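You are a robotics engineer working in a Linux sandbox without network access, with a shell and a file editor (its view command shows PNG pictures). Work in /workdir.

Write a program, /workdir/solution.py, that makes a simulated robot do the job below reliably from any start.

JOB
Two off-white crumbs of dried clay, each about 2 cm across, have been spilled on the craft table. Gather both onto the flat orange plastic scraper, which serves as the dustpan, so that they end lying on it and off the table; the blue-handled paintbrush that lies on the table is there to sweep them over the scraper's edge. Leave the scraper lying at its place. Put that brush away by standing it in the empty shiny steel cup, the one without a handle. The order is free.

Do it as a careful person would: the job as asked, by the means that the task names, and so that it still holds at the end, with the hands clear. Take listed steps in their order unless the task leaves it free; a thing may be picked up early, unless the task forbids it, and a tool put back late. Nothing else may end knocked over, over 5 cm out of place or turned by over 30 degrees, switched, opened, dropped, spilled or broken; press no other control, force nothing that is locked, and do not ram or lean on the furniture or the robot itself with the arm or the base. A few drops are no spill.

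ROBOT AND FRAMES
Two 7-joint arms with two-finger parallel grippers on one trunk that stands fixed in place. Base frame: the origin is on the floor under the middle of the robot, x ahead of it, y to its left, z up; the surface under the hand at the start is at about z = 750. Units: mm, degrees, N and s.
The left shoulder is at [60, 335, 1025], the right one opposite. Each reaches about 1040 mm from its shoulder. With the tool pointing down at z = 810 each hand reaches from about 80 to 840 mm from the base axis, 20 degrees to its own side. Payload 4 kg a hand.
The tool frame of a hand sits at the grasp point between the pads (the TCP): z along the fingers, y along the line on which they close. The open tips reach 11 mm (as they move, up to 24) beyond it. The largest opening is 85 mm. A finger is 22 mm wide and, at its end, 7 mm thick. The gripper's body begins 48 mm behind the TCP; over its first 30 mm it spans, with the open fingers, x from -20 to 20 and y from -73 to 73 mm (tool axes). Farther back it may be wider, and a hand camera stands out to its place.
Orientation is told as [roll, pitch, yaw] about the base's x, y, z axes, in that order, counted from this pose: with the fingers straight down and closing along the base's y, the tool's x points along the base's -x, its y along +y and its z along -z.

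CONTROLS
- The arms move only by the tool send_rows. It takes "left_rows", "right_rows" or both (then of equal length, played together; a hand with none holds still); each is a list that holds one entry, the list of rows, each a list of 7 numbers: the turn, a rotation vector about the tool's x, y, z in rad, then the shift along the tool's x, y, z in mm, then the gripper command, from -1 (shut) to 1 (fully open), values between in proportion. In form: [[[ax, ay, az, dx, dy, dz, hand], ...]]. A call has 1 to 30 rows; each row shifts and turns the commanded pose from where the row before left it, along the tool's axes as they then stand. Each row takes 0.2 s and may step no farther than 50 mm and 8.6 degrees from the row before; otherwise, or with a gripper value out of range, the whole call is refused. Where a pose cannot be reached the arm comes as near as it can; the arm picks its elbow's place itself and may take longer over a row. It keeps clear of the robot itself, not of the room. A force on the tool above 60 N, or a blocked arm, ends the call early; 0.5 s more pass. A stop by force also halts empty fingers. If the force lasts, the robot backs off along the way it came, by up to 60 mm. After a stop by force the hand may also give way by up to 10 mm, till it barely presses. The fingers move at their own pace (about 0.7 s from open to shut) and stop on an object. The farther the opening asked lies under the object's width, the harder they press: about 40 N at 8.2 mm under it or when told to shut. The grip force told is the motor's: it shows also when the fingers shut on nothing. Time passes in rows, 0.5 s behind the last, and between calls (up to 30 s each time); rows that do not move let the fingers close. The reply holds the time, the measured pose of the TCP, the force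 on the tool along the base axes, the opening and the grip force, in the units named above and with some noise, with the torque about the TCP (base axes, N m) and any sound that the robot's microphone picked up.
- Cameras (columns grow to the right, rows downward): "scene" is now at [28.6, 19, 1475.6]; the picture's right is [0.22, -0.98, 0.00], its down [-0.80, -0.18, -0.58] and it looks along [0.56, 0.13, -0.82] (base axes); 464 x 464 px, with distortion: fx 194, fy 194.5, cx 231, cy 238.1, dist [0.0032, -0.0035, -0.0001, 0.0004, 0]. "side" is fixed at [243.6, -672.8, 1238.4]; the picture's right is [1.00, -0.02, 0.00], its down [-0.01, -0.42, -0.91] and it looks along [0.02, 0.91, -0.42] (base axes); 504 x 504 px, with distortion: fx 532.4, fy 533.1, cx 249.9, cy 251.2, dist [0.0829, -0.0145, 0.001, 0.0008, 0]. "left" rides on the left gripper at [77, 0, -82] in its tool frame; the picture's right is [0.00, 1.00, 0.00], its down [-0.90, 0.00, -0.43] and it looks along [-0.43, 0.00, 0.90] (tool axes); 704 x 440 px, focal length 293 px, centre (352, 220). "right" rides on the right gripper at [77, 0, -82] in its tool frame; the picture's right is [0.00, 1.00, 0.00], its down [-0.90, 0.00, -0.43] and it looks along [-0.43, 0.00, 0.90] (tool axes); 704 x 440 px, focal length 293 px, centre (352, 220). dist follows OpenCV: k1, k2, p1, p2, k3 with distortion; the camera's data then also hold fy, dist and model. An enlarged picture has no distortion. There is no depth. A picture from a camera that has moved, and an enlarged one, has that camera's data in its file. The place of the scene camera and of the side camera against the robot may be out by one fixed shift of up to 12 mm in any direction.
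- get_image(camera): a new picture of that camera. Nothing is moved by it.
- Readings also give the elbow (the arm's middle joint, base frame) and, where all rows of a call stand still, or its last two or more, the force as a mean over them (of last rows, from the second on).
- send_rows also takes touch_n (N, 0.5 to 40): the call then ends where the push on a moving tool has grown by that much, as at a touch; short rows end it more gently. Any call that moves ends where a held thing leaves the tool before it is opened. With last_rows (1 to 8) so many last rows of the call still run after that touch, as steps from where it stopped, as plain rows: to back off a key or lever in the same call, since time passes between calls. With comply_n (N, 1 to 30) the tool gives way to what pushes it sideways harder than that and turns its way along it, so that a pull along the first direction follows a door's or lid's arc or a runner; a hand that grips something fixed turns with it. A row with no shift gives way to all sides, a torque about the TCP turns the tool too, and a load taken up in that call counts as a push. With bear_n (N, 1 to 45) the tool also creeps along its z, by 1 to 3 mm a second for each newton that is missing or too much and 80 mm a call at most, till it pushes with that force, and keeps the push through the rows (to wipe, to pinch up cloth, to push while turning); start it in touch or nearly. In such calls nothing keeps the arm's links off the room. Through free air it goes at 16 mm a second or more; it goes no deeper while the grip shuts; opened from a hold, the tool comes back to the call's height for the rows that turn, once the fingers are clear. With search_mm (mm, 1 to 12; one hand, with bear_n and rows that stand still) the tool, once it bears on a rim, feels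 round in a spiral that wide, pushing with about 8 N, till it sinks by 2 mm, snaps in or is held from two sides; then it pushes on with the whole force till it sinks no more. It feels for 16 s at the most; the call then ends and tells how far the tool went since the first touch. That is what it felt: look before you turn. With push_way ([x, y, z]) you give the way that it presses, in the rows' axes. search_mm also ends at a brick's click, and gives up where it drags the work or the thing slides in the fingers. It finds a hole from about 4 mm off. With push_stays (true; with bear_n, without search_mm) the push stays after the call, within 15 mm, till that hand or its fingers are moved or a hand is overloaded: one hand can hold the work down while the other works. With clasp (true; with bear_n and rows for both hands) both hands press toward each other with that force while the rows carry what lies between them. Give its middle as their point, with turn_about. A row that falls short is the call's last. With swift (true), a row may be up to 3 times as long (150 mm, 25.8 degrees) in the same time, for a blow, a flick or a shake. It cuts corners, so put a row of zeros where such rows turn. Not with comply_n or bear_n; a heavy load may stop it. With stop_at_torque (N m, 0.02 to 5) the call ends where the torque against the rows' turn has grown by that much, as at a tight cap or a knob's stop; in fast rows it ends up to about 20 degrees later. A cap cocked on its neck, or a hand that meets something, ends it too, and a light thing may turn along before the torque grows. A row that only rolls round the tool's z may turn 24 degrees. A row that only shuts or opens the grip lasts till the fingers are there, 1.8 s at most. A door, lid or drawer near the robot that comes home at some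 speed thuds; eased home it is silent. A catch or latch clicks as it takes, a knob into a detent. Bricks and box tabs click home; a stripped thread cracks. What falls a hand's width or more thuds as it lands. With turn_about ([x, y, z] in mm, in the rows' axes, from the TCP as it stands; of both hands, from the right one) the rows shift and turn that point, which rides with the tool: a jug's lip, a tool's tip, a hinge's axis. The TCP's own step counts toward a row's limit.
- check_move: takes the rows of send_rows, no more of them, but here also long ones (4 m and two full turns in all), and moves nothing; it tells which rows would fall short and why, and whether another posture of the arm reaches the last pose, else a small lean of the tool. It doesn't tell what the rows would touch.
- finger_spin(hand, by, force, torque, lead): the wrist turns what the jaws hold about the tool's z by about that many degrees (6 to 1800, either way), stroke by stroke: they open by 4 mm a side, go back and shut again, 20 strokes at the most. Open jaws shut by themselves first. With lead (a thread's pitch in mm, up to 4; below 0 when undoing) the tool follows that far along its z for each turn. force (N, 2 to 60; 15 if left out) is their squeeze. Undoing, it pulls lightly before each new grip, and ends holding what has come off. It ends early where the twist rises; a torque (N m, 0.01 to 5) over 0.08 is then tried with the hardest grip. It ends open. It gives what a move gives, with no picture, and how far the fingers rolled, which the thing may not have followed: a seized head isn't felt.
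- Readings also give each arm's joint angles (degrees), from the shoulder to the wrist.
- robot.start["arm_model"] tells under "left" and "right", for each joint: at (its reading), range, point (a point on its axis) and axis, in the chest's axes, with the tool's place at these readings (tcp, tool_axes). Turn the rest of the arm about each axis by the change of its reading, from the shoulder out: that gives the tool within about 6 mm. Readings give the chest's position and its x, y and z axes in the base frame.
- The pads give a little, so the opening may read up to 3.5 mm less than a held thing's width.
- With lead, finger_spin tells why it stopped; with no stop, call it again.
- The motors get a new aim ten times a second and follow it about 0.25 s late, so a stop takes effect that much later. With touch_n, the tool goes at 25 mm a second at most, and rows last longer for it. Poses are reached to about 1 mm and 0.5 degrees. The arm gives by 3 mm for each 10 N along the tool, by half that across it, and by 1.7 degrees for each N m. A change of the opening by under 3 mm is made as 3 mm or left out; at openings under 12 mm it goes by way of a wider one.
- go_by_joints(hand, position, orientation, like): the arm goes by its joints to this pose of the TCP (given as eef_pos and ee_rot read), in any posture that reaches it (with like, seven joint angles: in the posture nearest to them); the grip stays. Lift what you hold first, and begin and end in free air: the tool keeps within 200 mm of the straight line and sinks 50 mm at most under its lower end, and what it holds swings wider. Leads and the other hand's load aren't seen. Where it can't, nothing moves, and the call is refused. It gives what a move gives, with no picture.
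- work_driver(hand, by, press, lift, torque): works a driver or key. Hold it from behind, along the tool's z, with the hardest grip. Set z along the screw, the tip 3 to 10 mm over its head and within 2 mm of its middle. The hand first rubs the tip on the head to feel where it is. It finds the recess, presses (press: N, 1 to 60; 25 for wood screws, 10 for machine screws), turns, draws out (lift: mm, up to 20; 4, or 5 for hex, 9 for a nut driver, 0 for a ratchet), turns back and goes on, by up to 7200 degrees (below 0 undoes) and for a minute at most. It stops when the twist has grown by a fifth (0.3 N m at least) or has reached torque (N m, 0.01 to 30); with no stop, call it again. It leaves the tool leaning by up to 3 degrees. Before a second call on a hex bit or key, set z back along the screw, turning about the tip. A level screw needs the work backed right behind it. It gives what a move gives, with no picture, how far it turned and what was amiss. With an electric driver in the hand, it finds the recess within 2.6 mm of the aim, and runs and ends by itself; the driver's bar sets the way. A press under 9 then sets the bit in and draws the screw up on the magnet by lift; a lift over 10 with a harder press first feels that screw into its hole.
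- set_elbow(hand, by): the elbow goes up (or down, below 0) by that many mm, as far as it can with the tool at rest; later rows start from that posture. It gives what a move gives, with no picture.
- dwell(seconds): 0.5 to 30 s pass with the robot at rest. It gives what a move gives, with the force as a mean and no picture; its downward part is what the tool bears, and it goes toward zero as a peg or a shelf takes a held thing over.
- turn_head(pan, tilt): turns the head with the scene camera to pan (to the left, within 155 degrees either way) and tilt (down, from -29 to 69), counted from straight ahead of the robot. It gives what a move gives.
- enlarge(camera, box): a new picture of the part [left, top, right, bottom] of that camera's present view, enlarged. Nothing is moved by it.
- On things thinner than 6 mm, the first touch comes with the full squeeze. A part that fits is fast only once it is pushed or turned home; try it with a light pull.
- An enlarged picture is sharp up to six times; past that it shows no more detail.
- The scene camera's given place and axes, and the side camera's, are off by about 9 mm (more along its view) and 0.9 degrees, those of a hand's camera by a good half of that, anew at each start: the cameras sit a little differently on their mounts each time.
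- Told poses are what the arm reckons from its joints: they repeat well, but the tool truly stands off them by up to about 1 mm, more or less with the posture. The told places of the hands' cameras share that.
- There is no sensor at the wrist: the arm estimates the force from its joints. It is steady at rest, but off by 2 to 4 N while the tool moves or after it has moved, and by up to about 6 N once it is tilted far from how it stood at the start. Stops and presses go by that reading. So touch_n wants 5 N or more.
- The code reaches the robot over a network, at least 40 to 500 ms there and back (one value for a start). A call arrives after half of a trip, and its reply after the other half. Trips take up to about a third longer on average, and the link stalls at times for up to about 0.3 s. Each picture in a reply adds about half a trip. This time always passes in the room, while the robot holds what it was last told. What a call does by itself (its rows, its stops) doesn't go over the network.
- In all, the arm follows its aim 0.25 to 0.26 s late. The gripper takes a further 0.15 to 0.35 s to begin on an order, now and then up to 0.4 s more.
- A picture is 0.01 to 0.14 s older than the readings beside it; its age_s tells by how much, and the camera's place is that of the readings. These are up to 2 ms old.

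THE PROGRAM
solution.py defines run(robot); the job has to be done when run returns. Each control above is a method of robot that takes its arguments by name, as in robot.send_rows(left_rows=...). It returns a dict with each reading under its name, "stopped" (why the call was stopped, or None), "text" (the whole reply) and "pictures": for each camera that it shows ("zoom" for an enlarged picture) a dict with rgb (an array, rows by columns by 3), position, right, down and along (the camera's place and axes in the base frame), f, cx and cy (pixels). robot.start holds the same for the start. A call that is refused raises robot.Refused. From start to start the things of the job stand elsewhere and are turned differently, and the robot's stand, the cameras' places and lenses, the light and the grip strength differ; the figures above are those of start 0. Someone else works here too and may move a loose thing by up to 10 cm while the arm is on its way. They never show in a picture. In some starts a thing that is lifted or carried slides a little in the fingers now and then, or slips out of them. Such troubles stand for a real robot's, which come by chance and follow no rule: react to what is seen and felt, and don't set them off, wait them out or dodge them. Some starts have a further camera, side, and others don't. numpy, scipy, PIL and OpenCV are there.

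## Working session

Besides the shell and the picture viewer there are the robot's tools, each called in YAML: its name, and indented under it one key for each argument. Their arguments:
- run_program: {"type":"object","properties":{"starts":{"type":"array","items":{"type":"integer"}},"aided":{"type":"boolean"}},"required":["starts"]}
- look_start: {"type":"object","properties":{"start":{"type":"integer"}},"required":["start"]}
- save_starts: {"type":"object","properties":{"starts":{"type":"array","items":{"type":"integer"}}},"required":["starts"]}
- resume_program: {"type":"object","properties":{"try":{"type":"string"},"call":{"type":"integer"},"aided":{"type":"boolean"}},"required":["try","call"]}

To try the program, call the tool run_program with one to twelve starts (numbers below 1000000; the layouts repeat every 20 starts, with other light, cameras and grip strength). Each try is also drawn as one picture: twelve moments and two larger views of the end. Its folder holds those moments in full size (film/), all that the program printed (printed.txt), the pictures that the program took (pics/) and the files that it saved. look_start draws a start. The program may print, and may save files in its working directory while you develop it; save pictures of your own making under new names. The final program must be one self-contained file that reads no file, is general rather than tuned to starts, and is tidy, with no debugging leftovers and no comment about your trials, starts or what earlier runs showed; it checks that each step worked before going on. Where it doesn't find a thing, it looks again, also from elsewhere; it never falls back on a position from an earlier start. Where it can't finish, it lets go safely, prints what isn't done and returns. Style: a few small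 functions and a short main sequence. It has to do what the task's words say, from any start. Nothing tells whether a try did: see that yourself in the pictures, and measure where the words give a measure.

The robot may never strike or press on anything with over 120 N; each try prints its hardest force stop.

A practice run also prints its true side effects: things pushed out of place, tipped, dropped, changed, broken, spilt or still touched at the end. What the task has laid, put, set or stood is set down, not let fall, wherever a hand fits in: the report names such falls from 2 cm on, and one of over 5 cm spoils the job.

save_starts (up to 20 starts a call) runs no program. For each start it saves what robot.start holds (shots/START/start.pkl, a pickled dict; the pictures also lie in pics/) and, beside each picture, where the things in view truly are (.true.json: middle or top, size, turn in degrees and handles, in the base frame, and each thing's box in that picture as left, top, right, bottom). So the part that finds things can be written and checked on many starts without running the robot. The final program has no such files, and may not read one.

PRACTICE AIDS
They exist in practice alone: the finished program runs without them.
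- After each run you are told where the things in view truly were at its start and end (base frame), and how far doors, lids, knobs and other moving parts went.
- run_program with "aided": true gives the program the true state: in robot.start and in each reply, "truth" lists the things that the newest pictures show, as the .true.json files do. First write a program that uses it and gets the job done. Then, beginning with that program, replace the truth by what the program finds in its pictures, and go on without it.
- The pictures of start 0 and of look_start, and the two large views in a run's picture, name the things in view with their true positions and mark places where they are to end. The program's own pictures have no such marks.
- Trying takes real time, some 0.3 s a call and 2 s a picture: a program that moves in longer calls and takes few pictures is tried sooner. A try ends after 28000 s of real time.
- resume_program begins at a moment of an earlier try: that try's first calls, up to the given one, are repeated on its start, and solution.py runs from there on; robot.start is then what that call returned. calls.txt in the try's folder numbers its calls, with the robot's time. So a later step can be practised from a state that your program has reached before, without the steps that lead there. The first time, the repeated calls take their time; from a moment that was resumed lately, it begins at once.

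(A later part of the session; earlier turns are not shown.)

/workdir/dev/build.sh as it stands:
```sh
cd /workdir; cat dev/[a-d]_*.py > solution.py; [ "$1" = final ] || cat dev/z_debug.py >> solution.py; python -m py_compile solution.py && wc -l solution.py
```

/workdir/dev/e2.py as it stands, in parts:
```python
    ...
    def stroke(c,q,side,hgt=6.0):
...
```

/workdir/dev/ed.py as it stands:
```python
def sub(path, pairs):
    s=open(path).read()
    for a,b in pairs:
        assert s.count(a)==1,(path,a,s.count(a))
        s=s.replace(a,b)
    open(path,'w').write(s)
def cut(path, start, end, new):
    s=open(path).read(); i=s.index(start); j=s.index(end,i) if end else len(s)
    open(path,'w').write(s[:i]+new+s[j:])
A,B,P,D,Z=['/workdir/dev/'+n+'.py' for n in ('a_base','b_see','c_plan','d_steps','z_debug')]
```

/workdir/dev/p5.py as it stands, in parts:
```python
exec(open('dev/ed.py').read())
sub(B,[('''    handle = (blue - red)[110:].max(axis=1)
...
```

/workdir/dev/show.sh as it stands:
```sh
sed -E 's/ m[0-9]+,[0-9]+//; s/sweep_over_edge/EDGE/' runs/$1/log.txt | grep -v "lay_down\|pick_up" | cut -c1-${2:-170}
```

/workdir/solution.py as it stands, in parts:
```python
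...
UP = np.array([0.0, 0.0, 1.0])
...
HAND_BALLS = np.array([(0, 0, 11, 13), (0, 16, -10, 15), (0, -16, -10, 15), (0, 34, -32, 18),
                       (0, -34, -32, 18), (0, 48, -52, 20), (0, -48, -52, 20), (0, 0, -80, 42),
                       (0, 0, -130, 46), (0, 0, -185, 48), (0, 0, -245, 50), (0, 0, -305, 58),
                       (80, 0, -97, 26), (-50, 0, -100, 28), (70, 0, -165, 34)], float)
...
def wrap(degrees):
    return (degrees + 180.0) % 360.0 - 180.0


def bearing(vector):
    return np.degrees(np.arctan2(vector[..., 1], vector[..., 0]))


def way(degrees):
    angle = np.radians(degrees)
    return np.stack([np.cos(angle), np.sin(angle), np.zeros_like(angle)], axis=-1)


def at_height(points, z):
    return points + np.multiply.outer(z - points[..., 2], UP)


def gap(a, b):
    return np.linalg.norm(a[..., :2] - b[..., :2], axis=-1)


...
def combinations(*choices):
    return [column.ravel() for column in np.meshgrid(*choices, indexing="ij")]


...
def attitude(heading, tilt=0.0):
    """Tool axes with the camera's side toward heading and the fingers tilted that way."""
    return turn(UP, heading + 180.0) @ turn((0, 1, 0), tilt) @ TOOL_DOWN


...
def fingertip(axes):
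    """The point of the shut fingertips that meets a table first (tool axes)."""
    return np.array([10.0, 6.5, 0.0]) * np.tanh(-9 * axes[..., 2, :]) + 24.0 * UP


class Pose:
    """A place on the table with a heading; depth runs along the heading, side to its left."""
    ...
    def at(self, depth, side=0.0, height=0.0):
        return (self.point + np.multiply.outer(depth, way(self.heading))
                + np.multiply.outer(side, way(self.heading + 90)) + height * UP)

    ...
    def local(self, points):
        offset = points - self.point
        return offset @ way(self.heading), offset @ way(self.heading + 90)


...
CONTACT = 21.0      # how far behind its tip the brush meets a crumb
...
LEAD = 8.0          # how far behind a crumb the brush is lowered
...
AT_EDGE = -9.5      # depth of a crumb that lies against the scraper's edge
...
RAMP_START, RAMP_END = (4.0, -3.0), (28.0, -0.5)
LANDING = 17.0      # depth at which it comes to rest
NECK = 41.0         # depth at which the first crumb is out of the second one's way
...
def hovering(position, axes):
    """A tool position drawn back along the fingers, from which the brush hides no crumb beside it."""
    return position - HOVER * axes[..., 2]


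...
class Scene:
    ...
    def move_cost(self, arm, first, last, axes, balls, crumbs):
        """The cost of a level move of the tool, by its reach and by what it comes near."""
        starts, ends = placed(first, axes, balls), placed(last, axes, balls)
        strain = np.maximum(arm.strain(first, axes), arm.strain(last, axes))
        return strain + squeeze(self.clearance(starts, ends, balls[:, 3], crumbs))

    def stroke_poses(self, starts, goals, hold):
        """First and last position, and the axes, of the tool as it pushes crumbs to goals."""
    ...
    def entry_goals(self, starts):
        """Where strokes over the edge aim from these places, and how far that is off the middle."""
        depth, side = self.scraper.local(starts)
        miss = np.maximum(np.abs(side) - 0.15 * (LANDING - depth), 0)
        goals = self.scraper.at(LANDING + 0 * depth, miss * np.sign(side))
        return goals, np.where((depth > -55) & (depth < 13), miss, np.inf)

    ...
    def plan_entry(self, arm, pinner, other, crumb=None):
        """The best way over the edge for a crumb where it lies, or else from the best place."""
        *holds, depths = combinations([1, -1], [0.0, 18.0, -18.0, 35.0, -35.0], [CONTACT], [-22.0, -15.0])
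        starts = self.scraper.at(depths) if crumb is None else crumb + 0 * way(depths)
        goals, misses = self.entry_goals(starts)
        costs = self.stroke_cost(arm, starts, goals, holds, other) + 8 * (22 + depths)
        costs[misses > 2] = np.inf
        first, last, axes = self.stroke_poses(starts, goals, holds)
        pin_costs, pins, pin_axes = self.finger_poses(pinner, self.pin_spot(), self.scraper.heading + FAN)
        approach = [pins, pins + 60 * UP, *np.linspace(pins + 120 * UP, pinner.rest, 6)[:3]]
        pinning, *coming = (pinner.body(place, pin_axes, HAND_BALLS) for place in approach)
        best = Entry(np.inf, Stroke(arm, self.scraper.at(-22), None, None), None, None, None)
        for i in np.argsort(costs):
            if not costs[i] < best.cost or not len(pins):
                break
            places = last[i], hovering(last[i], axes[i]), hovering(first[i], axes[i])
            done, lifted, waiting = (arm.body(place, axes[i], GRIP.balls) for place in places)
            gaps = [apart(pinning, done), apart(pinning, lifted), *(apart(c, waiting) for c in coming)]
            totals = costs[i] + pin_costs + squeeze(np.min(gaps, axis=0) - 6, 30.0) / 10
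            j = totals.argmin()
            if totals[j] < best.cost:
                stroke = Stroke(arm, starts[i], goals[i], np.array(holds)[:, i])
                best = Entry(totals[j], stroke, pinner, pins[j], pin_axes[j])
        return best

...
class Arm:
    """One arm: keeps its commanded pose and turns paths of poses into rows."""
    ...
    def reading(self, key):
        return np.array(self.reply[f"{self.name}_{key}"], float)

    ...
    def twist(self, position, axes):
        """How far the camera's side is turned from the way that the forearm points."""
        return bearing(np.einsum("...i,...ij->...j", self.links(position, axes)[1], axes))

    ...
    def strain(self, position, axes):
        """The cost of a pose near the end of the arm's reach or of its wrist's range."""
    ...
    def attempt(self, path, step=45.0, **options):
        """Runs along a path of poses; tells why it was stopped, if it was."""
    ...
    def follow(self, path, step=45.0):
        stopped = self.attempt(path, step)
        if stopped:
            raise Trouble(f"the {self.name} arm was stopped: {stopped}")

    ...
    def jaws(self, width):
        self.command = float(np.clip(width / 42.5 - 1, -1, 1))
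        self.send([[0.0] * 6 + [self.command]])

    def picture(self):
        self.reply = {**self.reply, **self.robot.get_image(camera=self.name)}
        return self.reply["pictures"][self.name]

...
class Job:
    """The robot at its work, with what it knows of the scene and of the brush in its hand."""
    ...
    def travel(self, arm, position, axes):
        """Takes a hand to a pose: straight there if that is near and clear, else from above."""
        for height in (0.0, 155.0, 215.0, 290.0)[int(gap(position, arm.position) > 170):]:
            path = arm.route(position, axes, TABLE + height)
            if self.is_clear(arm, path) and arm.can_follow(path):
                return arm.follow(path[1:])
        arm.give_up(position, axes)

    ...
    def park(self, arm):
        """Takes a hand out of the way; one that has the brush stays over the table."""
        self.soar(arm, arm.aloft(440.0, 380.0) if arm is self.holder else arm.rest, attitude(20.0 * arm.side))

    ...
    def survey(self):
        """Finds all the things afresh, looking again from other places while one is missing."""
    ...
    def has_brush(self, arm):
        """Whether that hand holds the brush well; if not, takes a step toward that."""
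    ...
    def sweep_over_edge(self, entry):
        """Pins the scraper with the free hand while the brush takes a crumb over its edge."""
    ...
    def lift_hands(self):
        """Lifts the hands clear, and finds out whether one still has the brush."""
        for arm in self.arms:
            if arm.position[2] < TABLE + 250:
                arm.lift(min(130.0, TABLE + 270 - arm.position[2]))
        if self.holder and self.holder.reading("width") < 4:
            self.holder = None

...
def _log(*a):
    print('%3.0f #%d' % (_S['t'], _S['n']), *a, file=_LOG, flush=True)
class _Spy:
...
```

```bash
cd /workdir && grep -h "sweep_over_edge" runs/025*/log.txt | sed -E 's/^ *[0-9]+ #[0-9]+ sweep_over_edge c[0-9]+ //; s/[0-9,-]+>[0-9,-]+ //; s/ m[0-9]+,[0-9]+//; s/\(-?[0-9]+,-?[0-9]+\) \(-?[0-9]+,-?[0-9]+\) \|//' | grep " t" | head -50; cat dev/rig.py; cat dev/variants.py
```

```text
r s1 r-35   T (280,3) (15,2 t144) S318,-198,87
r s1 r-35   T (16,9 t144) (41,-0 t148) S318,-199,87
l s1 r-18   T (-515,-113) (15,4 t144) S325,-356,-122
l s1 r-18   T (16,6 t148) (39,1 t128) S325,-357,-122
l s1 r-35   T (-340,-16) (15,4 t153) S507,-403,-70
l s1 r-35   T (-17,-1) (39,1 t148) S508,-404,-70
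l s1 r-35   T (18,-7 t153) (40,-0 t148) S510,-404,-70
r s-1 r0   T (12,-1 t148) (274,123) S492,-56,171
r s-1 r0   T (38,-5 t110) (10,-3 t144) S493,-56,171
r s1 r-35   T (19,-2 t153) (-160,-187) S501,-49,-7
r s1 r-35   T (45,-0 t153) (13,-2 t144) S502,-50,-7
r s1 r-35   T (278,2) (12,3 t153) S317,-197,87
r s1 r-35   T (16,1 t153) (46,-1 t153) S317,-198,87
l s1 r-35   T (3,-2 t87) (-295,-177) S591,-246,-78
l s1 r-35   T (40,-2 t142) (17,-6 t144) S591,-247,-78
l s1 r-35   T (-340,-16) (10,9 t144) S507,-403,-70
l s1 r-35   T (39,-27) (42,0 t144) S508,-404,-70
l s1 r-35   T (18,7 t153) (43,1 t144) S510,-405,-70
r s1 r-35 !! the left arm cannot get to a pose
r s1 r-35 !! the left arm cannot get to a pose
r s1 r-35   T (18,-3 t153) (-162,-188) S503,-48,-7
l s1 r-35   T (-345,-20) (17,-1 t144) S512,-406,-70
l s1 r-35   T (14,-10 t144) (43,1 t144) S513,-407,-70

def run(robot):
    global CONTACT, SLOPE
    robot = _Spy(robot)
    job = Job(robot); job.survey()
    sc = job.scene; L, R = min([job.arms, job.arms[::-1]], key=lambda p: sc.plan_entry(*p, []).cost); T = _S['truth']
    seed = int(abs(robot.start['left_eef_pos'][1]) * 10); rng = np.random.default_rng(seed)
    res = open('res.txt', 'w'); names = ['clay crumb20', 'clay crumb17']
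    def sync():
        s = T['orange plastic scraper']; sc.scraper = Pose(np.array(s['centre']) - 48.5 * way(s['yaw']), s['yaw'])
        sc.crumbs = [at_height(np.array(T[n]['centre']), 757.0) for n in names]
    job.make_ready = lambda arm, *p: job.park(arm.partner)
    def find_brush(arm, grip):
        p, a = grip.lying(sc.brush.at(175), sc.brush.heading); job.travel(arm, p + 50 * UP, a); arm.picture()
        b = T['blue paintbrush']; return grip.lying(np.array(b['centre']) + 86 * way(b['yaw']), b['yaw'])
    job.find_brush = find_brush
    def slope():
        b = T['blue paintbrush']; p, A = L.measured(); f, t = b['foot_top_z']
        return np.sign((t + f) / 2 - (p + A @ GRIP.pinch)[2]) * np.degrees(np.arcsin(np.clip((t - f - 6) / 175, -1, 1)))
    def carry(k, goal, drop):
        A = attitude(0.0, 0.0); sync(); c = sc.crumbs[k]
        R.jaws(40); job.travel(R, at_height(c, 830.0), A); R.picture(); sync(); c = sc.crumbs[k]
        z = 750 + 24.3 + (T[names[k]]['foot_top_z'][0] > 750.5) * 1.5
        R.follow([(at_height(c, 800.0), A), (at_height(c, z), A)], 15.0); R.jaws(13 - 2 * k)
        B = turn(way(rng.uniform(0, 360)), 40.0) @ A if drop else turn(UP, rng.uniform(-45, 45)) @ A
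        R.follow([(at_height(c, 820.0), A), (at_height(goal, 820.0), B)], 40.0)
        R.follow([(at_height(goal, 800.0 if drop else 774.8), B)], 20.0); R.jaws(40)
        R.follow([(at_height(goal, 840.0), B), (at_height(goal, 850.0), A)], 40.0); R.picture(); sync()
    home = [np.array([max(sc.table.front + 130, 380.0), float(np.clip(sc.scraper.point[1] + 170, -200, 100)) + 45 * k, 757.0]) for k in (0, 1)]
    order = [(v, k) for v in VARIANTS for k in (0, 1)]; order = [order[i] for i in rng.permutation(len(order))]
    for name, k in order[:COUNT]:
        V = dict(BASE, **VARIANTS[name])
        try:
            CONTACT, SLOPE = 18.0, 8.0
            job.mark = None
            for _ in range(3):
                if job.has_brush(L): break
            job.park(L); sync()
            for j in (1 - k, k):
                if gap(sc.crumbs[j], sc.scraper.at(10)) < 70 and (j != k or T[names[j]]['tilt'] > 12): carry(j, home[j], T[names[j]]['tilt'] > 12)
            for _ in range(2):
                if T[names[k]]['tilt'] > 12: carry(k, home[k], True)
            CONTACT, SLOPE = V['contact'], V['slope']
            entry = sc.plan_entry(L, R, []); side, roll = entry.stroke.side, entry.stroke.roll
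            carry(k, sc.scraper.at(-21, side * V['off']), False); job.park(R)
            d0, s0 = sc.scraper.local(sc.crumbs[k]); before = sc.scraper; t0 = T[names[k]]['tilt']
            head = sc.scraper.heading; line = Pose(sc.scraper.at(0, s0), head)
            def pose(d, h): return GRIP.pose(line.at(d, 0, h), CONTACT, head + (90 - V['toe']) * side, SLOPE, roll)
            first, axes = pose(d0 - 20, V['rise'][0][1])
            job.travel(L, hovering(first + 3 * UP, axes), axes)
            R.jaws(0); job.travel(R, entry.position + 25 * UP, entry.axes); R.touch_down(entry.position, entry.axes); R.press_down(18)
            L.follow([(first, axes)], 12.0)
            pts = [pose(-21.5 + on, h)[0] for on, h in V['rise']]
            L.follow([(p, axes) for p in pts], V['step']); force = np.linalg.norm(L.reading('force'))
            back = pts[-1] - 5 * way(head)
            L.follow([(back, axes), (hovering(back, axes), axes), (hovering(first + 3 * UP, axes), axes)], 15.0); L.picture(); sync()
            piv = slope(); R.lift(25); job.park(R); L.picture(); sync()
            d, s = sc.scraper.local(sc.crumbs[k]); c = T[names[k]]
            print(name, k, L.name[0], 'r%d' % (roll * side), 't0=%d' % t0, 'from %.0f %.0f' % (d0, s0 * side), 'land %.0f %.0f' % (d, s * side), 'foot %d t %d' % (c['foot_top_z'][0] - 750, c['tilt']),
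                  'slope %.0f' % piv, 'F %.0f' % force, 'S %.0f %.0f' % (gap(before.point, sc.scraper.point), wrap(sc.scraper.heading - before.heading)), file=res, flush=True)
        except Exception as e:
            print(name, k, 'ERR', repr(e)[:100], file=res, flush=True)
            try:
                job.recover(); job.survey(); sc = job.scene
            except Exception: break
COUNT = 16
BASE = dict(rise=[(4, 4.5), (15, 10.5), (27, 12)], contact=18.0, slope=8.0, toe=0.0, step=12.6, off=-4)
VARIANTS = {'C': {}, 'short': dict(rise=[(4, 4.5), (15, 10.5), (20, 11.5)]), 'high': dict(rise=[(4, 4.5), (15, 11), (24, 18)]),
            'later': dict(rise=[(7, 4.5), (17, 11), (24, 13)]), 'c27': dict(contact=27.0, slope=4.0), 'level': dict(slope=2.5),
            'toe': dict(toe=14.0), 'slow': dict(step=6.0)}
```

```bash
cd /workdir && for d in runs/*/res.txt; do echo $d $(wc -l < $d) $(grep -c "t0=[0-3] " $d) $(tail -1 $(dirname $d)/calls.txt); done; cat runs/022*/res.txt | sort | cut -c1-90 | awk '{print}' | grep "t0=[0-3] " | head -70
```

```text
runs/016_start0/res.txt 17 1 189 279.2 s send_rows
runs/017_start0/res.txt 16 0 57 65.6 s get_image
runs/018_start0/res.txt 17 8 617 797.1 s get_image
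runs/019_start0/res.txt 16 12 1221 1556.5 s get_image
runs/022_start0/res.txt 16 11 1022 1622.8 s get_image
runs/022_start12/res.txt 5 2 369 799.9 s get_image
runs/022_start13/res.txt 16 8 1014 1753.2 s get_image
runs/022_start18/res.txt 16 12 1067 1779.5 s get_image
runs/022_start19/res.txt 16 10 1134 1860.0 s get_image
runs/022_start9/res.txt 13 6 824 1416.9 s get_image
C 0 l r-18 t0=0 from -23 -5 land 20 0 foot -3 t 153 slope 5 F 5 S 1 0
C 0 r r0 t0=0 from -24 -4 land 14 -4 foot -3 t 153 slope 3 F 2 S 0 0
C 0 r r0 t0=0 from -25 -3 land 16 -7 foot -3 t 153 slope 5 F 1 S 4 -3
C 1 r r0 t0=1 from -22 -4 land 13 -1 foot -4 t 144 slope 2 F 2 S 1 0
C 1 r r0 t0=1 from -26 -7 land 10 -7 foot -4 t 144 slope 4 F 1 S 0 0
c27 0 r r-18 t0=0 from -19 7 land 19 5 foot -4 t 144 slope -9 F 3 S 0 0
c27 0 r r-18 t0=0 from -23 -2 land 16 -5 foot -3 t 153 slope 5 F 3 S 1 0
c27 1 r r-18 t0=1 from -23 -4 land 20 -7 foot -3 t 145 slope 8 F 5 S 1 0
c27 1 r r0 t0=1 from -20 -4 land 16 -10 foot -4 t 144 slope 9 F 5 S 2 -1
c27 1 r r0 t0=1 from -26 -6 land 13 -4 foot -3 t 153 slope 7 F 3 S 1 0
c27 1 r r0 t0=1 from -27 -8 land 18 -4 foot -3 t 127 slope 8 F 1 S 0 0
high 0 r r0 t0=0 from -24 -2 land 1 -3 foot 2 t 0 slope 6 F 2 S 1 0
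high 0 r r0 t0=0 from -25 -9 land 11 -27 foot -6 t 142 slope 2 F 1 S 1 0
high 1 l r-18 t0=1 from -21 -5 land 20 -32 foot -6 t 144 slope 3 F 3 S 0 0
high 1 l r-18 t0=1 from -26 -5 land -15 -2 foot 0 t 1 slope 3 F 2 S 1 0
high 1 r r0 t0=1 from -24 -3 land -11 -2 foot 0 t 1 slope 4 F 2 S 2 -2
high 1 r r0 t0=1 from -24 -5 land 16 5 foot -4 t 144 slope 3 F 1 S 1 0
later 0 l r-18 t0=0 from -16 -10 land 34 -47 foot 0 t 0 slope 3 F 2 S 2 1
later 0 r r0 t0=0 from -20 -4 land 13 -13 foot -3 t 153 slope 3 F 3 S 4 2
later 0 r r0 t0=0 from -21 -5 land 19 -0 foot -4 t 144 slope 4 F 2 S 0 0
later 0 r r0 t0=0 from -22 -4 land 15 -6 foot -3 t 153 slope 4 F 2 S 0 0
later 1 l r-18 t0=1 from -20 -4 land 15 -5 foot -3 t 153 slope 3 F 4 S 2 0
later 1 r r0 t0=1 from -21 -9 land 23 -17 foot -6 t 110 slope 1 F 3 S 0 0
later 1 r r0 t0=1 from -23 -7 land 15 -5 foot -3 t 153 slope 3 F 1 S 0 0
later 1 r r0 t0=1 from -26 -4 land 11 -10 foot -3 t 127 slope 5 F 2 S 2 -1
level 0 l r0 t0=0 from -21 -3 land 20 3 foot -4 t 144 slope -9 F 2 S 1 -1
level 0 r r-18 t0=0 from -26 -2 land 22 -5 foot -4 t 145 slope -10 F 4 S 0 0
level 0 r r0 t0=0 from -22 -5 land 16 -6 foot -3 t 153 slope -10 F 1 S 1 0
level 0 r r0 t0=0 from -23 -4 land 14 6 foot -3 t 148 slope 3 F 2 S 2 0
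level 0 r r0 t0=0 from -23 -7 land 16 -5 foot -4 t 144 slope -10 F 2 S 3 -2
short 0 r r0 t0=0 from -21 -4 land 17 4 foot -3 t 153 slope 6 F 3 S 0 0
short 0 r r0 t0=0 from -21 -5 land -17 2 foot 0 t 0 slope 5 F 5 S 2 0
short 0 r r0 t0=0 from -22 -5 land -19 0 foot 0 t 0 slope 3 F 3 S 1 0
short 1 r r-18 t0=1 from -25 -6 land -18 -1 foot 0 t 1 slope 3 F 4 S 1 0
short 1 r r0 t0=1 from -20 -4 land 11 -4 foot -3 t 153 slope 3 F 4 S 2 0
short 1 r r0 t0=1 from -23 -2 land -16 -7 foot 0 t 1 slope 3 F 2 S 1 0
slow 0 l r-18 t0=0 from -22 -5 land 33 27 foot 0 t 0 slope 4 F 4 S 2 -1
slow 0 l r-18 t0=0 from -28 -5 land -15 25 foot -6 t 127 slope 5 F 5 S 1 0
slow 0 r r0 t0=0 from -20 -4 land 13 -1 foot -4 t 144 slope 3 F 2 S 0 0
slow 0 r r0 t0=0 from -22 -4 land 14 -6 foot -3 t 153 slope 3 F 1 S 2 -1
slow 0 r r0 t0=0 from -22 -6 land 16 -2 foot -3 t 153 slope 3 F 3 S 0 0
slow 1 r r-18 t0=1 from -27 -9 land 10 -3 foot -4 t 144 slope 3 F 2 S 1 0
slow 1 r r0 t0=1 from -24 -8 land 13 -7 foot -3 t 153 slope 2 F 4 S 1 0
slow 1 r r0 t0=1 from -25 -4 land 15 2 foot -3 t 153 slope 2 F 1 S 1 -1
slow 1 r r0 t0=1 from -26 -6 land 26 -13 foot -3 t 110 slope 4 F 1 S 0 0
toe 0 r r0 t0=0 from -25 -6 land 47 -26 foot 0 t 0 slope 6 F 2 S 1 0
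toe 0 r r0 t0=0 from -27 -1 land -14 -6 foot 0 t 0 slope 3 F 5 S 3 3
toe 1 r r0 t0=1 from -20 -3 land 36 -30 foot 0 t 1 slope 3 F 1 S 0 1
toe 1 r r0 t0=1 from -21 -6 land 3 -9 foot -1 t 92 slope 2 F 1 S 2 -1
```

```bash
cd /workdir && cat > /tmp/e4.py <<'E'
exec(open('dev/ed.py').read())
sub(P,[('[0.0, 18.0, -18.0, 35.0, -35.0], [CONTACT]','ENTRY_ROLLS, [CONTACT]'),
('''LANDING = 17.0 ''','''ENTRY_ROLLS = 0.0, 18.0, -18.0, 35.0, -35.0     # of the hand about the brush, away from the other hand
LANDING = 17.0 ''')])
E
python /tmp/e4.py
cat > dev/rig.py <<'E'


V = {}
_jaws = Arm.jaws
def _jaws2(self, width):
    if width == 0 and _S['ctx'] and _S['ctx'][-1] == 'pick_up': width = V.get('grip', 0)
    return _jaws(self, width)
Arm.jaws = _jaws2
def _roll2(self, stroke, crumb):
    _S['rolled'] = True
    depth, side = self.scene.scraper.local(crumb); depth = min(depth, 0.0); start = self.scene.scraper.at(depth, side)
    goal, _ = self.scene.entry_goals(start)
    first, last, axes = self.scene.stroke_poses(start, goal, stroke.hold)
    forward = way(bearing(last - first)); at_edge = first + forward * (LEAD + AT_EDGE - depth)
    pts = [at_edge + on * forward + (h - 7.5) * UP for on, h in V['ramp']]
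    pts[-1] = pts[-1] + V['lag'] * np.tan(np.radians(abs(stroke.hold[1]))) * forward
    points = [at_height(first, pts[0][2])] + pts; arm = stroke.arm
    back = points[-1] + 5 * way(bearing(points[0] - points[-1]))
    down, along, away = ([(point, axes) for point in part] for part in (
        [hovering(points[0], axes), points[0]], points[1:], [back, hovering(back, axes), hovering(first, axes)]))
    arm.follow(down, 12.0); f0 = arm.reading('force')
    arm.follow(along, V['step']); _S['F'] = np.linalg.norm(arm.reading('force') - f0)
    arm.follow(away, 15.0)
    return goal
Job.roll_over_edge = _roll2

def run(robot):
    global ENTRY_ROLLS
    robot = _Spy(robot)
    job = Job(robot); job.survey(); T = _S['truth']
    seed = int(abs(robot.start['left_eef_pos'][1]) * 10 + robot.start['pictures']['scene']['rgb'].sum() % 1000); rng = np.random.default_rng(seed)
    res = open('res.txt', 'w'); names = ['clay crumb20', 'clay crumb17']; far = np.array([0.0, 2000, 757])
    sc = job.scene; L, R = min([job.arms, job.arms[::-1]], key=lambda p: sc.plan_entry(*p, far).cost)
    def sync():
        s = T['orange plastic scraper']; job.scene.scraper = Pose(np.array(s['centre']) - 48.5 * way(s['yaw']), s['yaw'])
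        job.scene.crumbs = [at_height(np.array(T[n]['centre']), 757.0) for n in names]
    def carry(k, goal, flip):
        sc = job.scene; sync(); c = sc.crumbs[k]
        hs = np.arange(0.0, 360, 15); A = attitude(hs, -32.0 if flip else 0.0); B = attitude(hs + (0 if flip else rng.uniform(-50, 50)), 66.0 if flip else 0.0)
        pa = at_height(c, 751.0 + 1.2 * (T[names[k]]['centre'][2] > 757.5)) - np.einsum('nij,nj->ni', A, fingertip(A))
        pa = at_height(at_height(c, 757.0) - 17 * A[:, :, 2], pa[:, 2]); pb = at_height(goal, 769.0) - 17 * B[:, :, 2] if flip else at_height(goal, 774.8) + 0 * pa
        cost = sum(sc.move_cost(R, p, p, X, HAND_BALLS, []) + R.strain(p + 90 * UP, X) for p, X in ((pa, A), (pb, B))) + np.abs(R.twist(pa, A))
        i = cost.argmin(); A, B, pa, pb = A[i], B[i], pa[i], pb[i]
        R.jaws(40); job.travel(R, pa + 60 * UP, A); R.picture(); sync(); pa = pa + sc.crumbs[k] - c
        R.follow([(pa + 25 * UP, A), (pa, A)], 15.0); R.jaws(13 - 2 * k)
        R.follow([(pa + 70 * UP, A), (pb + 70 * UP, B)], 40.0)
        R.follow([(pb, B)], 20.0); R.jaws(40)
        R.follow([(pb + 70 * UP, B)] + [(at_height(goal, 860.0), attitude(hs[i], 0.0))] * flip, 40.0); R.picture(); sync()
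    xs, ys = combinations(np.arange(sc.table.front + 90, 560, 20.0), np.arange(-300.0, 200, 20)); G = np.column_stack([xs, ys, 757 + 0 * xs]); home = []
    for k in (0, 1):
        room = np.min([sc.table.room(G) - 70, gap(G, sc.cup) - 130, gap(G, sc.scraper.at(20)) - 70] + [gap(G, h) for h in home], axis=0)
        home.append(G[np.argmin(gap(G, sc.scraper.at(-20)) + 0.5 * gap(G, np.array([430.0, 120 * R.side, 0])) + 10 * np.maximum(70 - room, 0))])
    order = [(v, r) for v in VARIANTS for r in ROLLS] * 4; n = len(order) // 4
    order = [order[j * n + i] for j in range(4) for i in rng.permutation(n)]
    k = int(rng.integers(2)); held = None; t0 = 0
    for name, roll in order:
        if _S['t'] > TIME: break
        V.clear(); V.update(BASE, **VARIANTS[name]); k = 1 - k
        try:
            sc = job.scene
            if held != V['grip']: job.marks = None
            for _ in range(4):
                if job.has_brush(L): break
            held = V['grip']; gf = L.reading('finger_force')
            job.park(L); sync(); sc = job.scene
            j = 1 - k
            if gap(sc.crumbs[j], sc.scraper.at(10)) < 80: carry(j, home[j], T[names[j]]['tilt'] > 12)
            for _ in range(2):
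                if T[names[k]]['tilt'] > 12: carry(k, home[k], True)
            carry(k, sc.scraper.at(-22, rng.uniform(-3, 3)), False); job.park(R)
            d0, s0 = sc.scraper.local(sc.crumbs[k]); before = sc.scraper; t0 = T[names[k]]['tilt']
            _S['rolled'] = False
            for _ in range(3):
                for r in (roll, 18.0, 35.0):
                    ENTRY_ROLLS = r, -r
                    entry = sc.plan_entry(L, R, sc.crumbs[1 - k], sc.crumbs[k])
                    if entry.cost < 600: break
                if entry.cost > 600: break
                job.sweep_over_edge(entry)
                if _S['rolled']: break
            if not _S['rolled']: print(name, k, 'NOENTRY %.0f %.0f' % (d0, s0), file=res, flush=True); continue
            side, r = entry.stroke.hold[:2]
            b = T['blue paintbrush']; sync()
            d, s = sc.scraper.local(sc.crumbs[k]); c = T[names[k]]
            print(name, k, L.name[0], 'r%d' % (r * side), 't0=%d' % t0, 'from %.0f %.0f' % (d0, s0 * side), 'land %.0f %.0f' % (d, s * side), 'z %d t %d' % (c['centre'][2] - 750, c['tilt']),
                  'btilt %.0f' % b['tilt'], 'F %.0f' % _S['F'], 'S %.0f %.0f' % (gap(before.point, sc.scraper.point), wrap(sc.scraper.heading - before.heading)), 'g %.0f' % gf, 'seat', job.marks is not None, file=res, flush=True)
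        except Exception as e:
            print(name, k, 'ERR', _S['rolled'] if 'rolled' in _S else '', repr(e)[:100], file=res, flush=True)
            try:
                job.lift_hands(); R.jaws(85); job.survey()
            except Exception: 
                import traceback; _log(traceback.format_exc())
                if _S.get('bad'): break
                _S['bad'] = 1
E
cat > dev/variants.py <<'E'
TIME = 500
ROLLS = 0.0, 18.0, 35.0
BASE = dict(ramp=[(4, 4.5), (28, 7)], lag=15.0, grip=0, step=12.5)
VARIANTS = {'flat': {}, 'light': dict(grip=5.5), 'mid': dict(ramp=[(4, 6.5), (28, 8.5)]), 'midlight': dict(ramp=[(4, 6.5), (28, 8.5)], grip=5.5)}
E
cat dev/rig.sh; sh dev/build.sh; cp solution.py dev/good_028.py; cat dev/variants.py dev/rig.py >> solution.py
```

```text
cd /workdir; cat dev/[a-d]_*.py dev/z_debug.py dev/rig.py dev/variants.py > solution.py; python -m py_compile solution.py
1615 solution.py
```

run_program:
  starts: [0,13]
  aided: true

```text
start 0: the program ran to its end; ended at 547 s after 313 calls; force stops 0; side effects: blue brush is still touched; picture: runs/029_start0/film.png
truly, at the start (base frame, mm): blue paintbrush middle [463.0, 31.0, 754.0], turned -80.0 degrees; clay crumb middle [350.0, 45.0, 757.0], turned -141.0 degrees; orange plastic scraper middle [351.0, -141.0, 751.0], turned 57.0 degrees; clay crumb middle [344.0, 93.0, 756.0], turned -99.0 degrees; steel tool cup middle [475.0, 196.0, 795.0], turned -116.0 degrees; clay berry pot middle [663.0, -228.0, 775.0], turned 170.0 degrees; checked drying tray middle [660.0, -240.0, 754.0], turned 90.0 degrees; clay pebble pot middle [669.0, -284.0, 775.0], turned 130.0 degrees
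truly, at the end (base frame, mm): blue paintbrush middle [334.0, -470.0, 998.0], turned 0.0 degrees; clay crumb middle [422.0, -69.0, 757.0], turned -71.0 degrees; orange plastic scraper middle [345.0, -146.0, 751.0], turned 55.0 degrees; clay crumb middle [434.0, -56.0, 756.0], turned -137.0 degrees; steel tool cup middle [475.0, 196.0, 795.0], turned -116.0 degrees; pink needle tool middle [350.0, 649.0, 753.0], turned 90.0 degrees; patterned mug middle [570.0, 464.0, 797.0], turned 150.0 degrees; clear clay press plate middle [568.0, 625.0, 767.0], turned 98.0 degrees; unpainted puppy figurine middle [638.0, -450.0, 776.0], turned 100.0 degrees; grey work tile middle [600.0, -600.0, 753.0], turned 85.0 degrees; yellow clay punch middle [672.0, 378.0, 763.0], turned 90.0 degrees; sealed white clay pack middle [681.0, 520.0, 757.0]; red clay punch middle [677.0, 367.0, 763.0], turned 90.0 degrees; small clear box middle [675.0, 372.0, 759.0], turned 125.0 degrees; clay flower pot middle [675.0, -340.0, 775.0], turned 90.0 degrees; peach clay ball middle [662.0, 311.0, 765.0]
truly, parts that move: long-nose pliers handle turns from 0 (shut) to 14 (open) degrees: -0 at the start, -0 to -0 on the way, -0 at the end

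start 13: the program ran to its end; ended at 658 s after 349 calls; force stops 0; side effects: blue brush is still touched; picture: runs/029_start13/film.png
truly, at the start (base frame, mm): blue paintbrush middle [520.0, 33.0, 754.0], turned 6.0 degrees; clay crumb middle [360.0, 139.0, 757.0], turned -133.0 degrees; orange plastic scraper middle [356.0, -123.0, 751.0], turned 114.0 degrees; clay crumb middle [440.0, -156.0, 756.0], turned 87.0 degrees; steel tool cup middle [546.0, 253.0, 795.0], turned -54.0 degrees; patterned mug middle [620.0, 413.0, 797.0], turned 150.0 degrees; peach clay ball middle [712.0, 260.0, 765.0]; yellow clay punch middle [723.0, 328.0, 763.0], turned 90.0 degrees; red clay punch middle [728.0, 316.0, 763.0], turned 90.0 degrees; pink needle tool middle [400.0, 599.0, 753.0], turned 90.0 degrees; small wire coil middle [714.0, 258.0, 755.0], turned 90.0 degrees; small clear box middle [725.0, 322.0, 759.0], turned 125.0 degrees; clear clay press plate middle [618.0, 575.0, 767.0], turned 98.0 degrees; clay berry pot middle [713.0, -278.0, 775.0], turned 170.0 degrees; sealed white clay pack middle [732.0, 469.0, 757.0]
truly, at the end (base frame, mm): blue paintbrush middle [464.0, -201.0, 785.0], turned -146.0 degrees; clay crumb middle [375.0, -158.0, 759.0], turned 76.0 degrees; orange plastic scraper middle [366.0, -131.0, 751.0], turned 113.0 degrees; clay crumb middle [373.0, 8.0, 756.0], turned -97.0 degrees; steel tool cup middle [546.0, 253.0, 795.0], turned -54.0 degrees; clay berry pot middle [713.0, -278.0, 775.0], turned 170.0 degrees; checked drying tray middle [710.0, -290.0, 754.0], turned 90.0 degrees; pink needle tool middle [400.0, 599.0, 753.0], turned 90.0 degrees; clay pebble pot middle [719.0, -334.0, 775.0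], turned 130.0 degrees; clay flower pot middle [725.0, -390.0, 775.0], turned 90.0 degrees; clear clay press plate middle [618.0, 575.0, 767.0], turned 98.0 degrees; white tile middle [788.0, -28.0, 755.0], turned 93.0 degrees; black saucepan middle [855.0, -71.0, 817.0], turned -36.0 degrees; pink paint dish middle [795.0, -485.0, 756.0], turned 90.0 degrees; patterned mug middle [620.0, 413.0, 797.0], turned 150.0 degrees; pink cloud mould middle [888.0, -272.0, 762.0], turned 90.0 degrees
```

```bash
cd /workdir && cat runs/029*/res.txt; grep -h "pick_up\|lay_down" runs/029_start0/log.txt | cut -c1-100
```

```text
flat 0 NOENTRY -24 3
mid 1 NOENTRY -25 1
midlight 0 r r0 t0=0 from -24 2 land 16 -3 z 9 t 144 btilt 19 F 1 S 3 -2 g 30 seat False
flat 1 ERR True Trouble('the left arm was stopped: stopped in row 4 (left hand): the held thing left the tool; the c
flat 0 ERR True Trouble('the left arm was stopped: stopped in row 4 (left hand): the held thing left the tool; the c
midlight 1 ERR True Trouble('the left arm was stopped: it fell short')
light 0 ERR True Trouble('the left arm was stopped: it fell short')
mid 1 ERR True Trouble('the left arm was stopped: it fell short')
mid 0 r r0 t0=0 from -25 0 land 15 -6 z 9 t 153 btilt 20 F 2 S 2 0 g 31 seat False
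midlight 1 r r-18 t0=1 from -23 3 land 14 6 z 8 t 144 btilt 71 F 1 S 0 0 g 24 seat False
midlight 0 r r-35 t0=0 from -23 2 land 13 1 z 9 t 144 btilt 13 F 1 S 0 0 g 25 seat False
mid 1 r r-18 t0=1 from -23 2 land 12 -2 z 8 t 148 btilt 51 F 2 S 1 0 g 32 seat False
flat 0 r r-35 t0=0 from -23 -1 land 20 2 z 9 t 153 btilt 8 F 2 S 2 0 g 32 seat False
 70 #28 pick_up r G63/0   m15,175
145 #74 lay_down r  
159 #88 pick_up r G63/0   m15,175
235 #138 lay_down r  
248 #152 pick_up r G63/0   m16,175
368 #209 lay_down r  
382 #223 pick_up r G63/0   m14,175
486 #276 lay_down r  
501 #290 pick_up r G63/0   m14,175
```

```bash
cd /workdir && grep -h "sweep_over_edge\|STOP" runs/029_start0/log.txt runs/029_start13/log.txt | cut -c1-200
```

```text
225 #131 sweep_over_edge c198 r 309,-207>329,-171 s-1 r0  (18,4) (163,-20) | T (16,3 t144) (164,-20) S348,-143,55
267 #162    STOP stopped in row 4 (left hand): the held thing left the tool; the commanded pose is now the 
315 #186    STOP stopped in row 4 (left hand): the held thing left the tool; the commanded pose is now the 
149 #71 sweep_over_edge c75 r 386,-187>368,-148 s-1 r0  (15,8) (168,-78) | T (15,6 t153) (168,-78) S356,-122,114
260 #135 sweep_over_edge c84 r 389,-187>369,-151 s-1 r18  (99,-104) (14,-6) | T (100,-104) (14,-6 t144) S357,-123,114
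381 #199 sweep_over_edge c106 r 388,-192>373,-154 s1 r-35  (15,-2) (171,-84) | T (13,1 t144) (172,-84) S361,-126,114
497 #263 sweep_over_edge c85 r 394,-193>375,-157 s-1 r18  (118,-137) (11,2) | T (118,-136 t153) (12,2 t148) S364,-129,114
657 #349 sweep_over_edge c112 r 394,-194>377,-157 s1 r-35  (16,2) (173,-59) | T (20,2 t153) (174,-61 t153) S366,-131,113
```

```bash
cd /workdir && sed -n 1,200p runs/029_start13/log.txt | cut -c1-150 | head -20; sed -n 1,22p runs/029_start13/calls.txt | tail -3; sed -n 28,45p runs/029_start13/calls.txt | tr '\n' ';'; ls runs/029_start13/pics | head -60 | tr '\n' ' '
```

```text
 39 #13 survey True (284,-108) (-17,-63) | T (286,-110) (-16,-63) S356,-123,114
 70 #28 pick_up r G63/0   m15,175
149 #71 sweep_over_edge c75 r 386,-187>368,-148 s-1 r0  (15,8) (168,-78) | T (15,6 t153) (168,-78) S356,-122,114
160 #78 lay_down r  
176 #92 pick_up r G63/0   m14,175
260 #135 sweep_over_edge c84 r 389,-187>369,-151 s-1 r18  (99,-104) (14,-6) | T (100,-104) (14,-6 t144) S357,-123,114
271 #142 lay_down r  
287 #156 pick_up r G63/0   m14,175
381 #199 sweep_over_edge c106 r 388,-192>373,-154 s1 r-35  (15,-2) (171,-84) | T (13,1 t144) (172,-84) S361,-126,114
393 #206 lay_down r  
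408 #220 pick_up r G63/0   m14,175
497 #263 sweep_over_edge c85 r 394,-193>375,-157 s-1 r18  (118,-137) (11,2) | T (118,-136 t153) (12,2 t148) S364,-129,114
509 #270 lay_down r  
525 #284 pick_up r G63/0   m14,175
657 #349 sweep_over_edge c112 r 394,-194>377,-157 s1 r-35  (16,2) (173,-59) | T (20,2 t153) (174,-61 t153) S366,-131,113
20 59.5 s send_rows
21 59.8 s get_image
22 61.9 s send_rows
28 70.4 s get_image;29 72.5 s send_rows;30 75.4 s go_by_joints;31 77.4 s send_rows;32 77.7 s check_move;33 82.6 s send_rows;34 82.9 s get_image;35 84.8 s send_rows;36 86.8 s send_rows;37 89.7 s send_rows;38 92.0 s send_rows;39 93.4 s send_rows;40 94.6 s send_rows;41 94.8 s get_image;42 95.9 s send_rows;43 96.2 s check_move;44 98.4 s send_rows;45 98.6 s get_image;000_left.json 000_left.png 000_right.json 000_right.png 000_scene.json 000_scene.png 000_side.json 000_side.png 005_right.json 005_right.png 007_right.json 007_right.png 010_right.json 010_right.png 013_left.json 013_left.png 015_left.json 015_left.png 018_left.json 018_left.png 025_right.json 025_right.png 028_right.json 028_right.png 037_right.json 037_right.png 045_left.json 045_left.png 053_left.json 053_left.png 058_left.json 058_left.png 067_left.json 067_left.png 073_right.json 073_right.png 078_right.json 078_right.png 090_right.json 090_right.png 102_right.json 102_right.png 106_right.json 106_right.png 114_right.json 114_right.png 121_left.json 121_left.png 129_left.json 129_left.png 133_left.json 133_left.png 141_left.json 141_left.png 147_right.json 147_right.png 151_right.json 151_right.png 163_right.json 163_right.png 
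```

```bash
cd /workdir && python - <<'E'
exec(open('dev/ed.py').read())
sub('dev/rig.py',[('for r in (roll, 18.0, 35.0):','for r in (roll, 18.0, 35.0, 0.0):'),
("R.follow([(pa + 25 * UP, A), (pa, A)], 15.0)","R.attempt([(pa + 25 * UP, A), (pa, A)], 15.0)"),
("R.follow([(pa + 70 * UP, A), (pb + 70 * UP, B)], 40.0)\n        R.follow([(pb, B)], 20.0); R.jaws(40)","R.attempt([(pa + 70 * UP, A), (pb + 70 * UP, B)], 40.0) or R.attempt([(pb, B)], 20.0)\n        R.jaws(40)"),
("R.follow([(pb + 70 * UP, B)] +","R.attempt([(pb + 70 * UP, B)] +"),
("[gap(G, h) for h in home]","[gap(G, h) - 20 for h in home]")])
E
sed -i 's/^TIME = .*/TIME = 1750/' dev/variants.py; sh dev/build.sh; cat dev/variants.py dev/rig.py >> solution.py
```

```text
1615 solution.py
```

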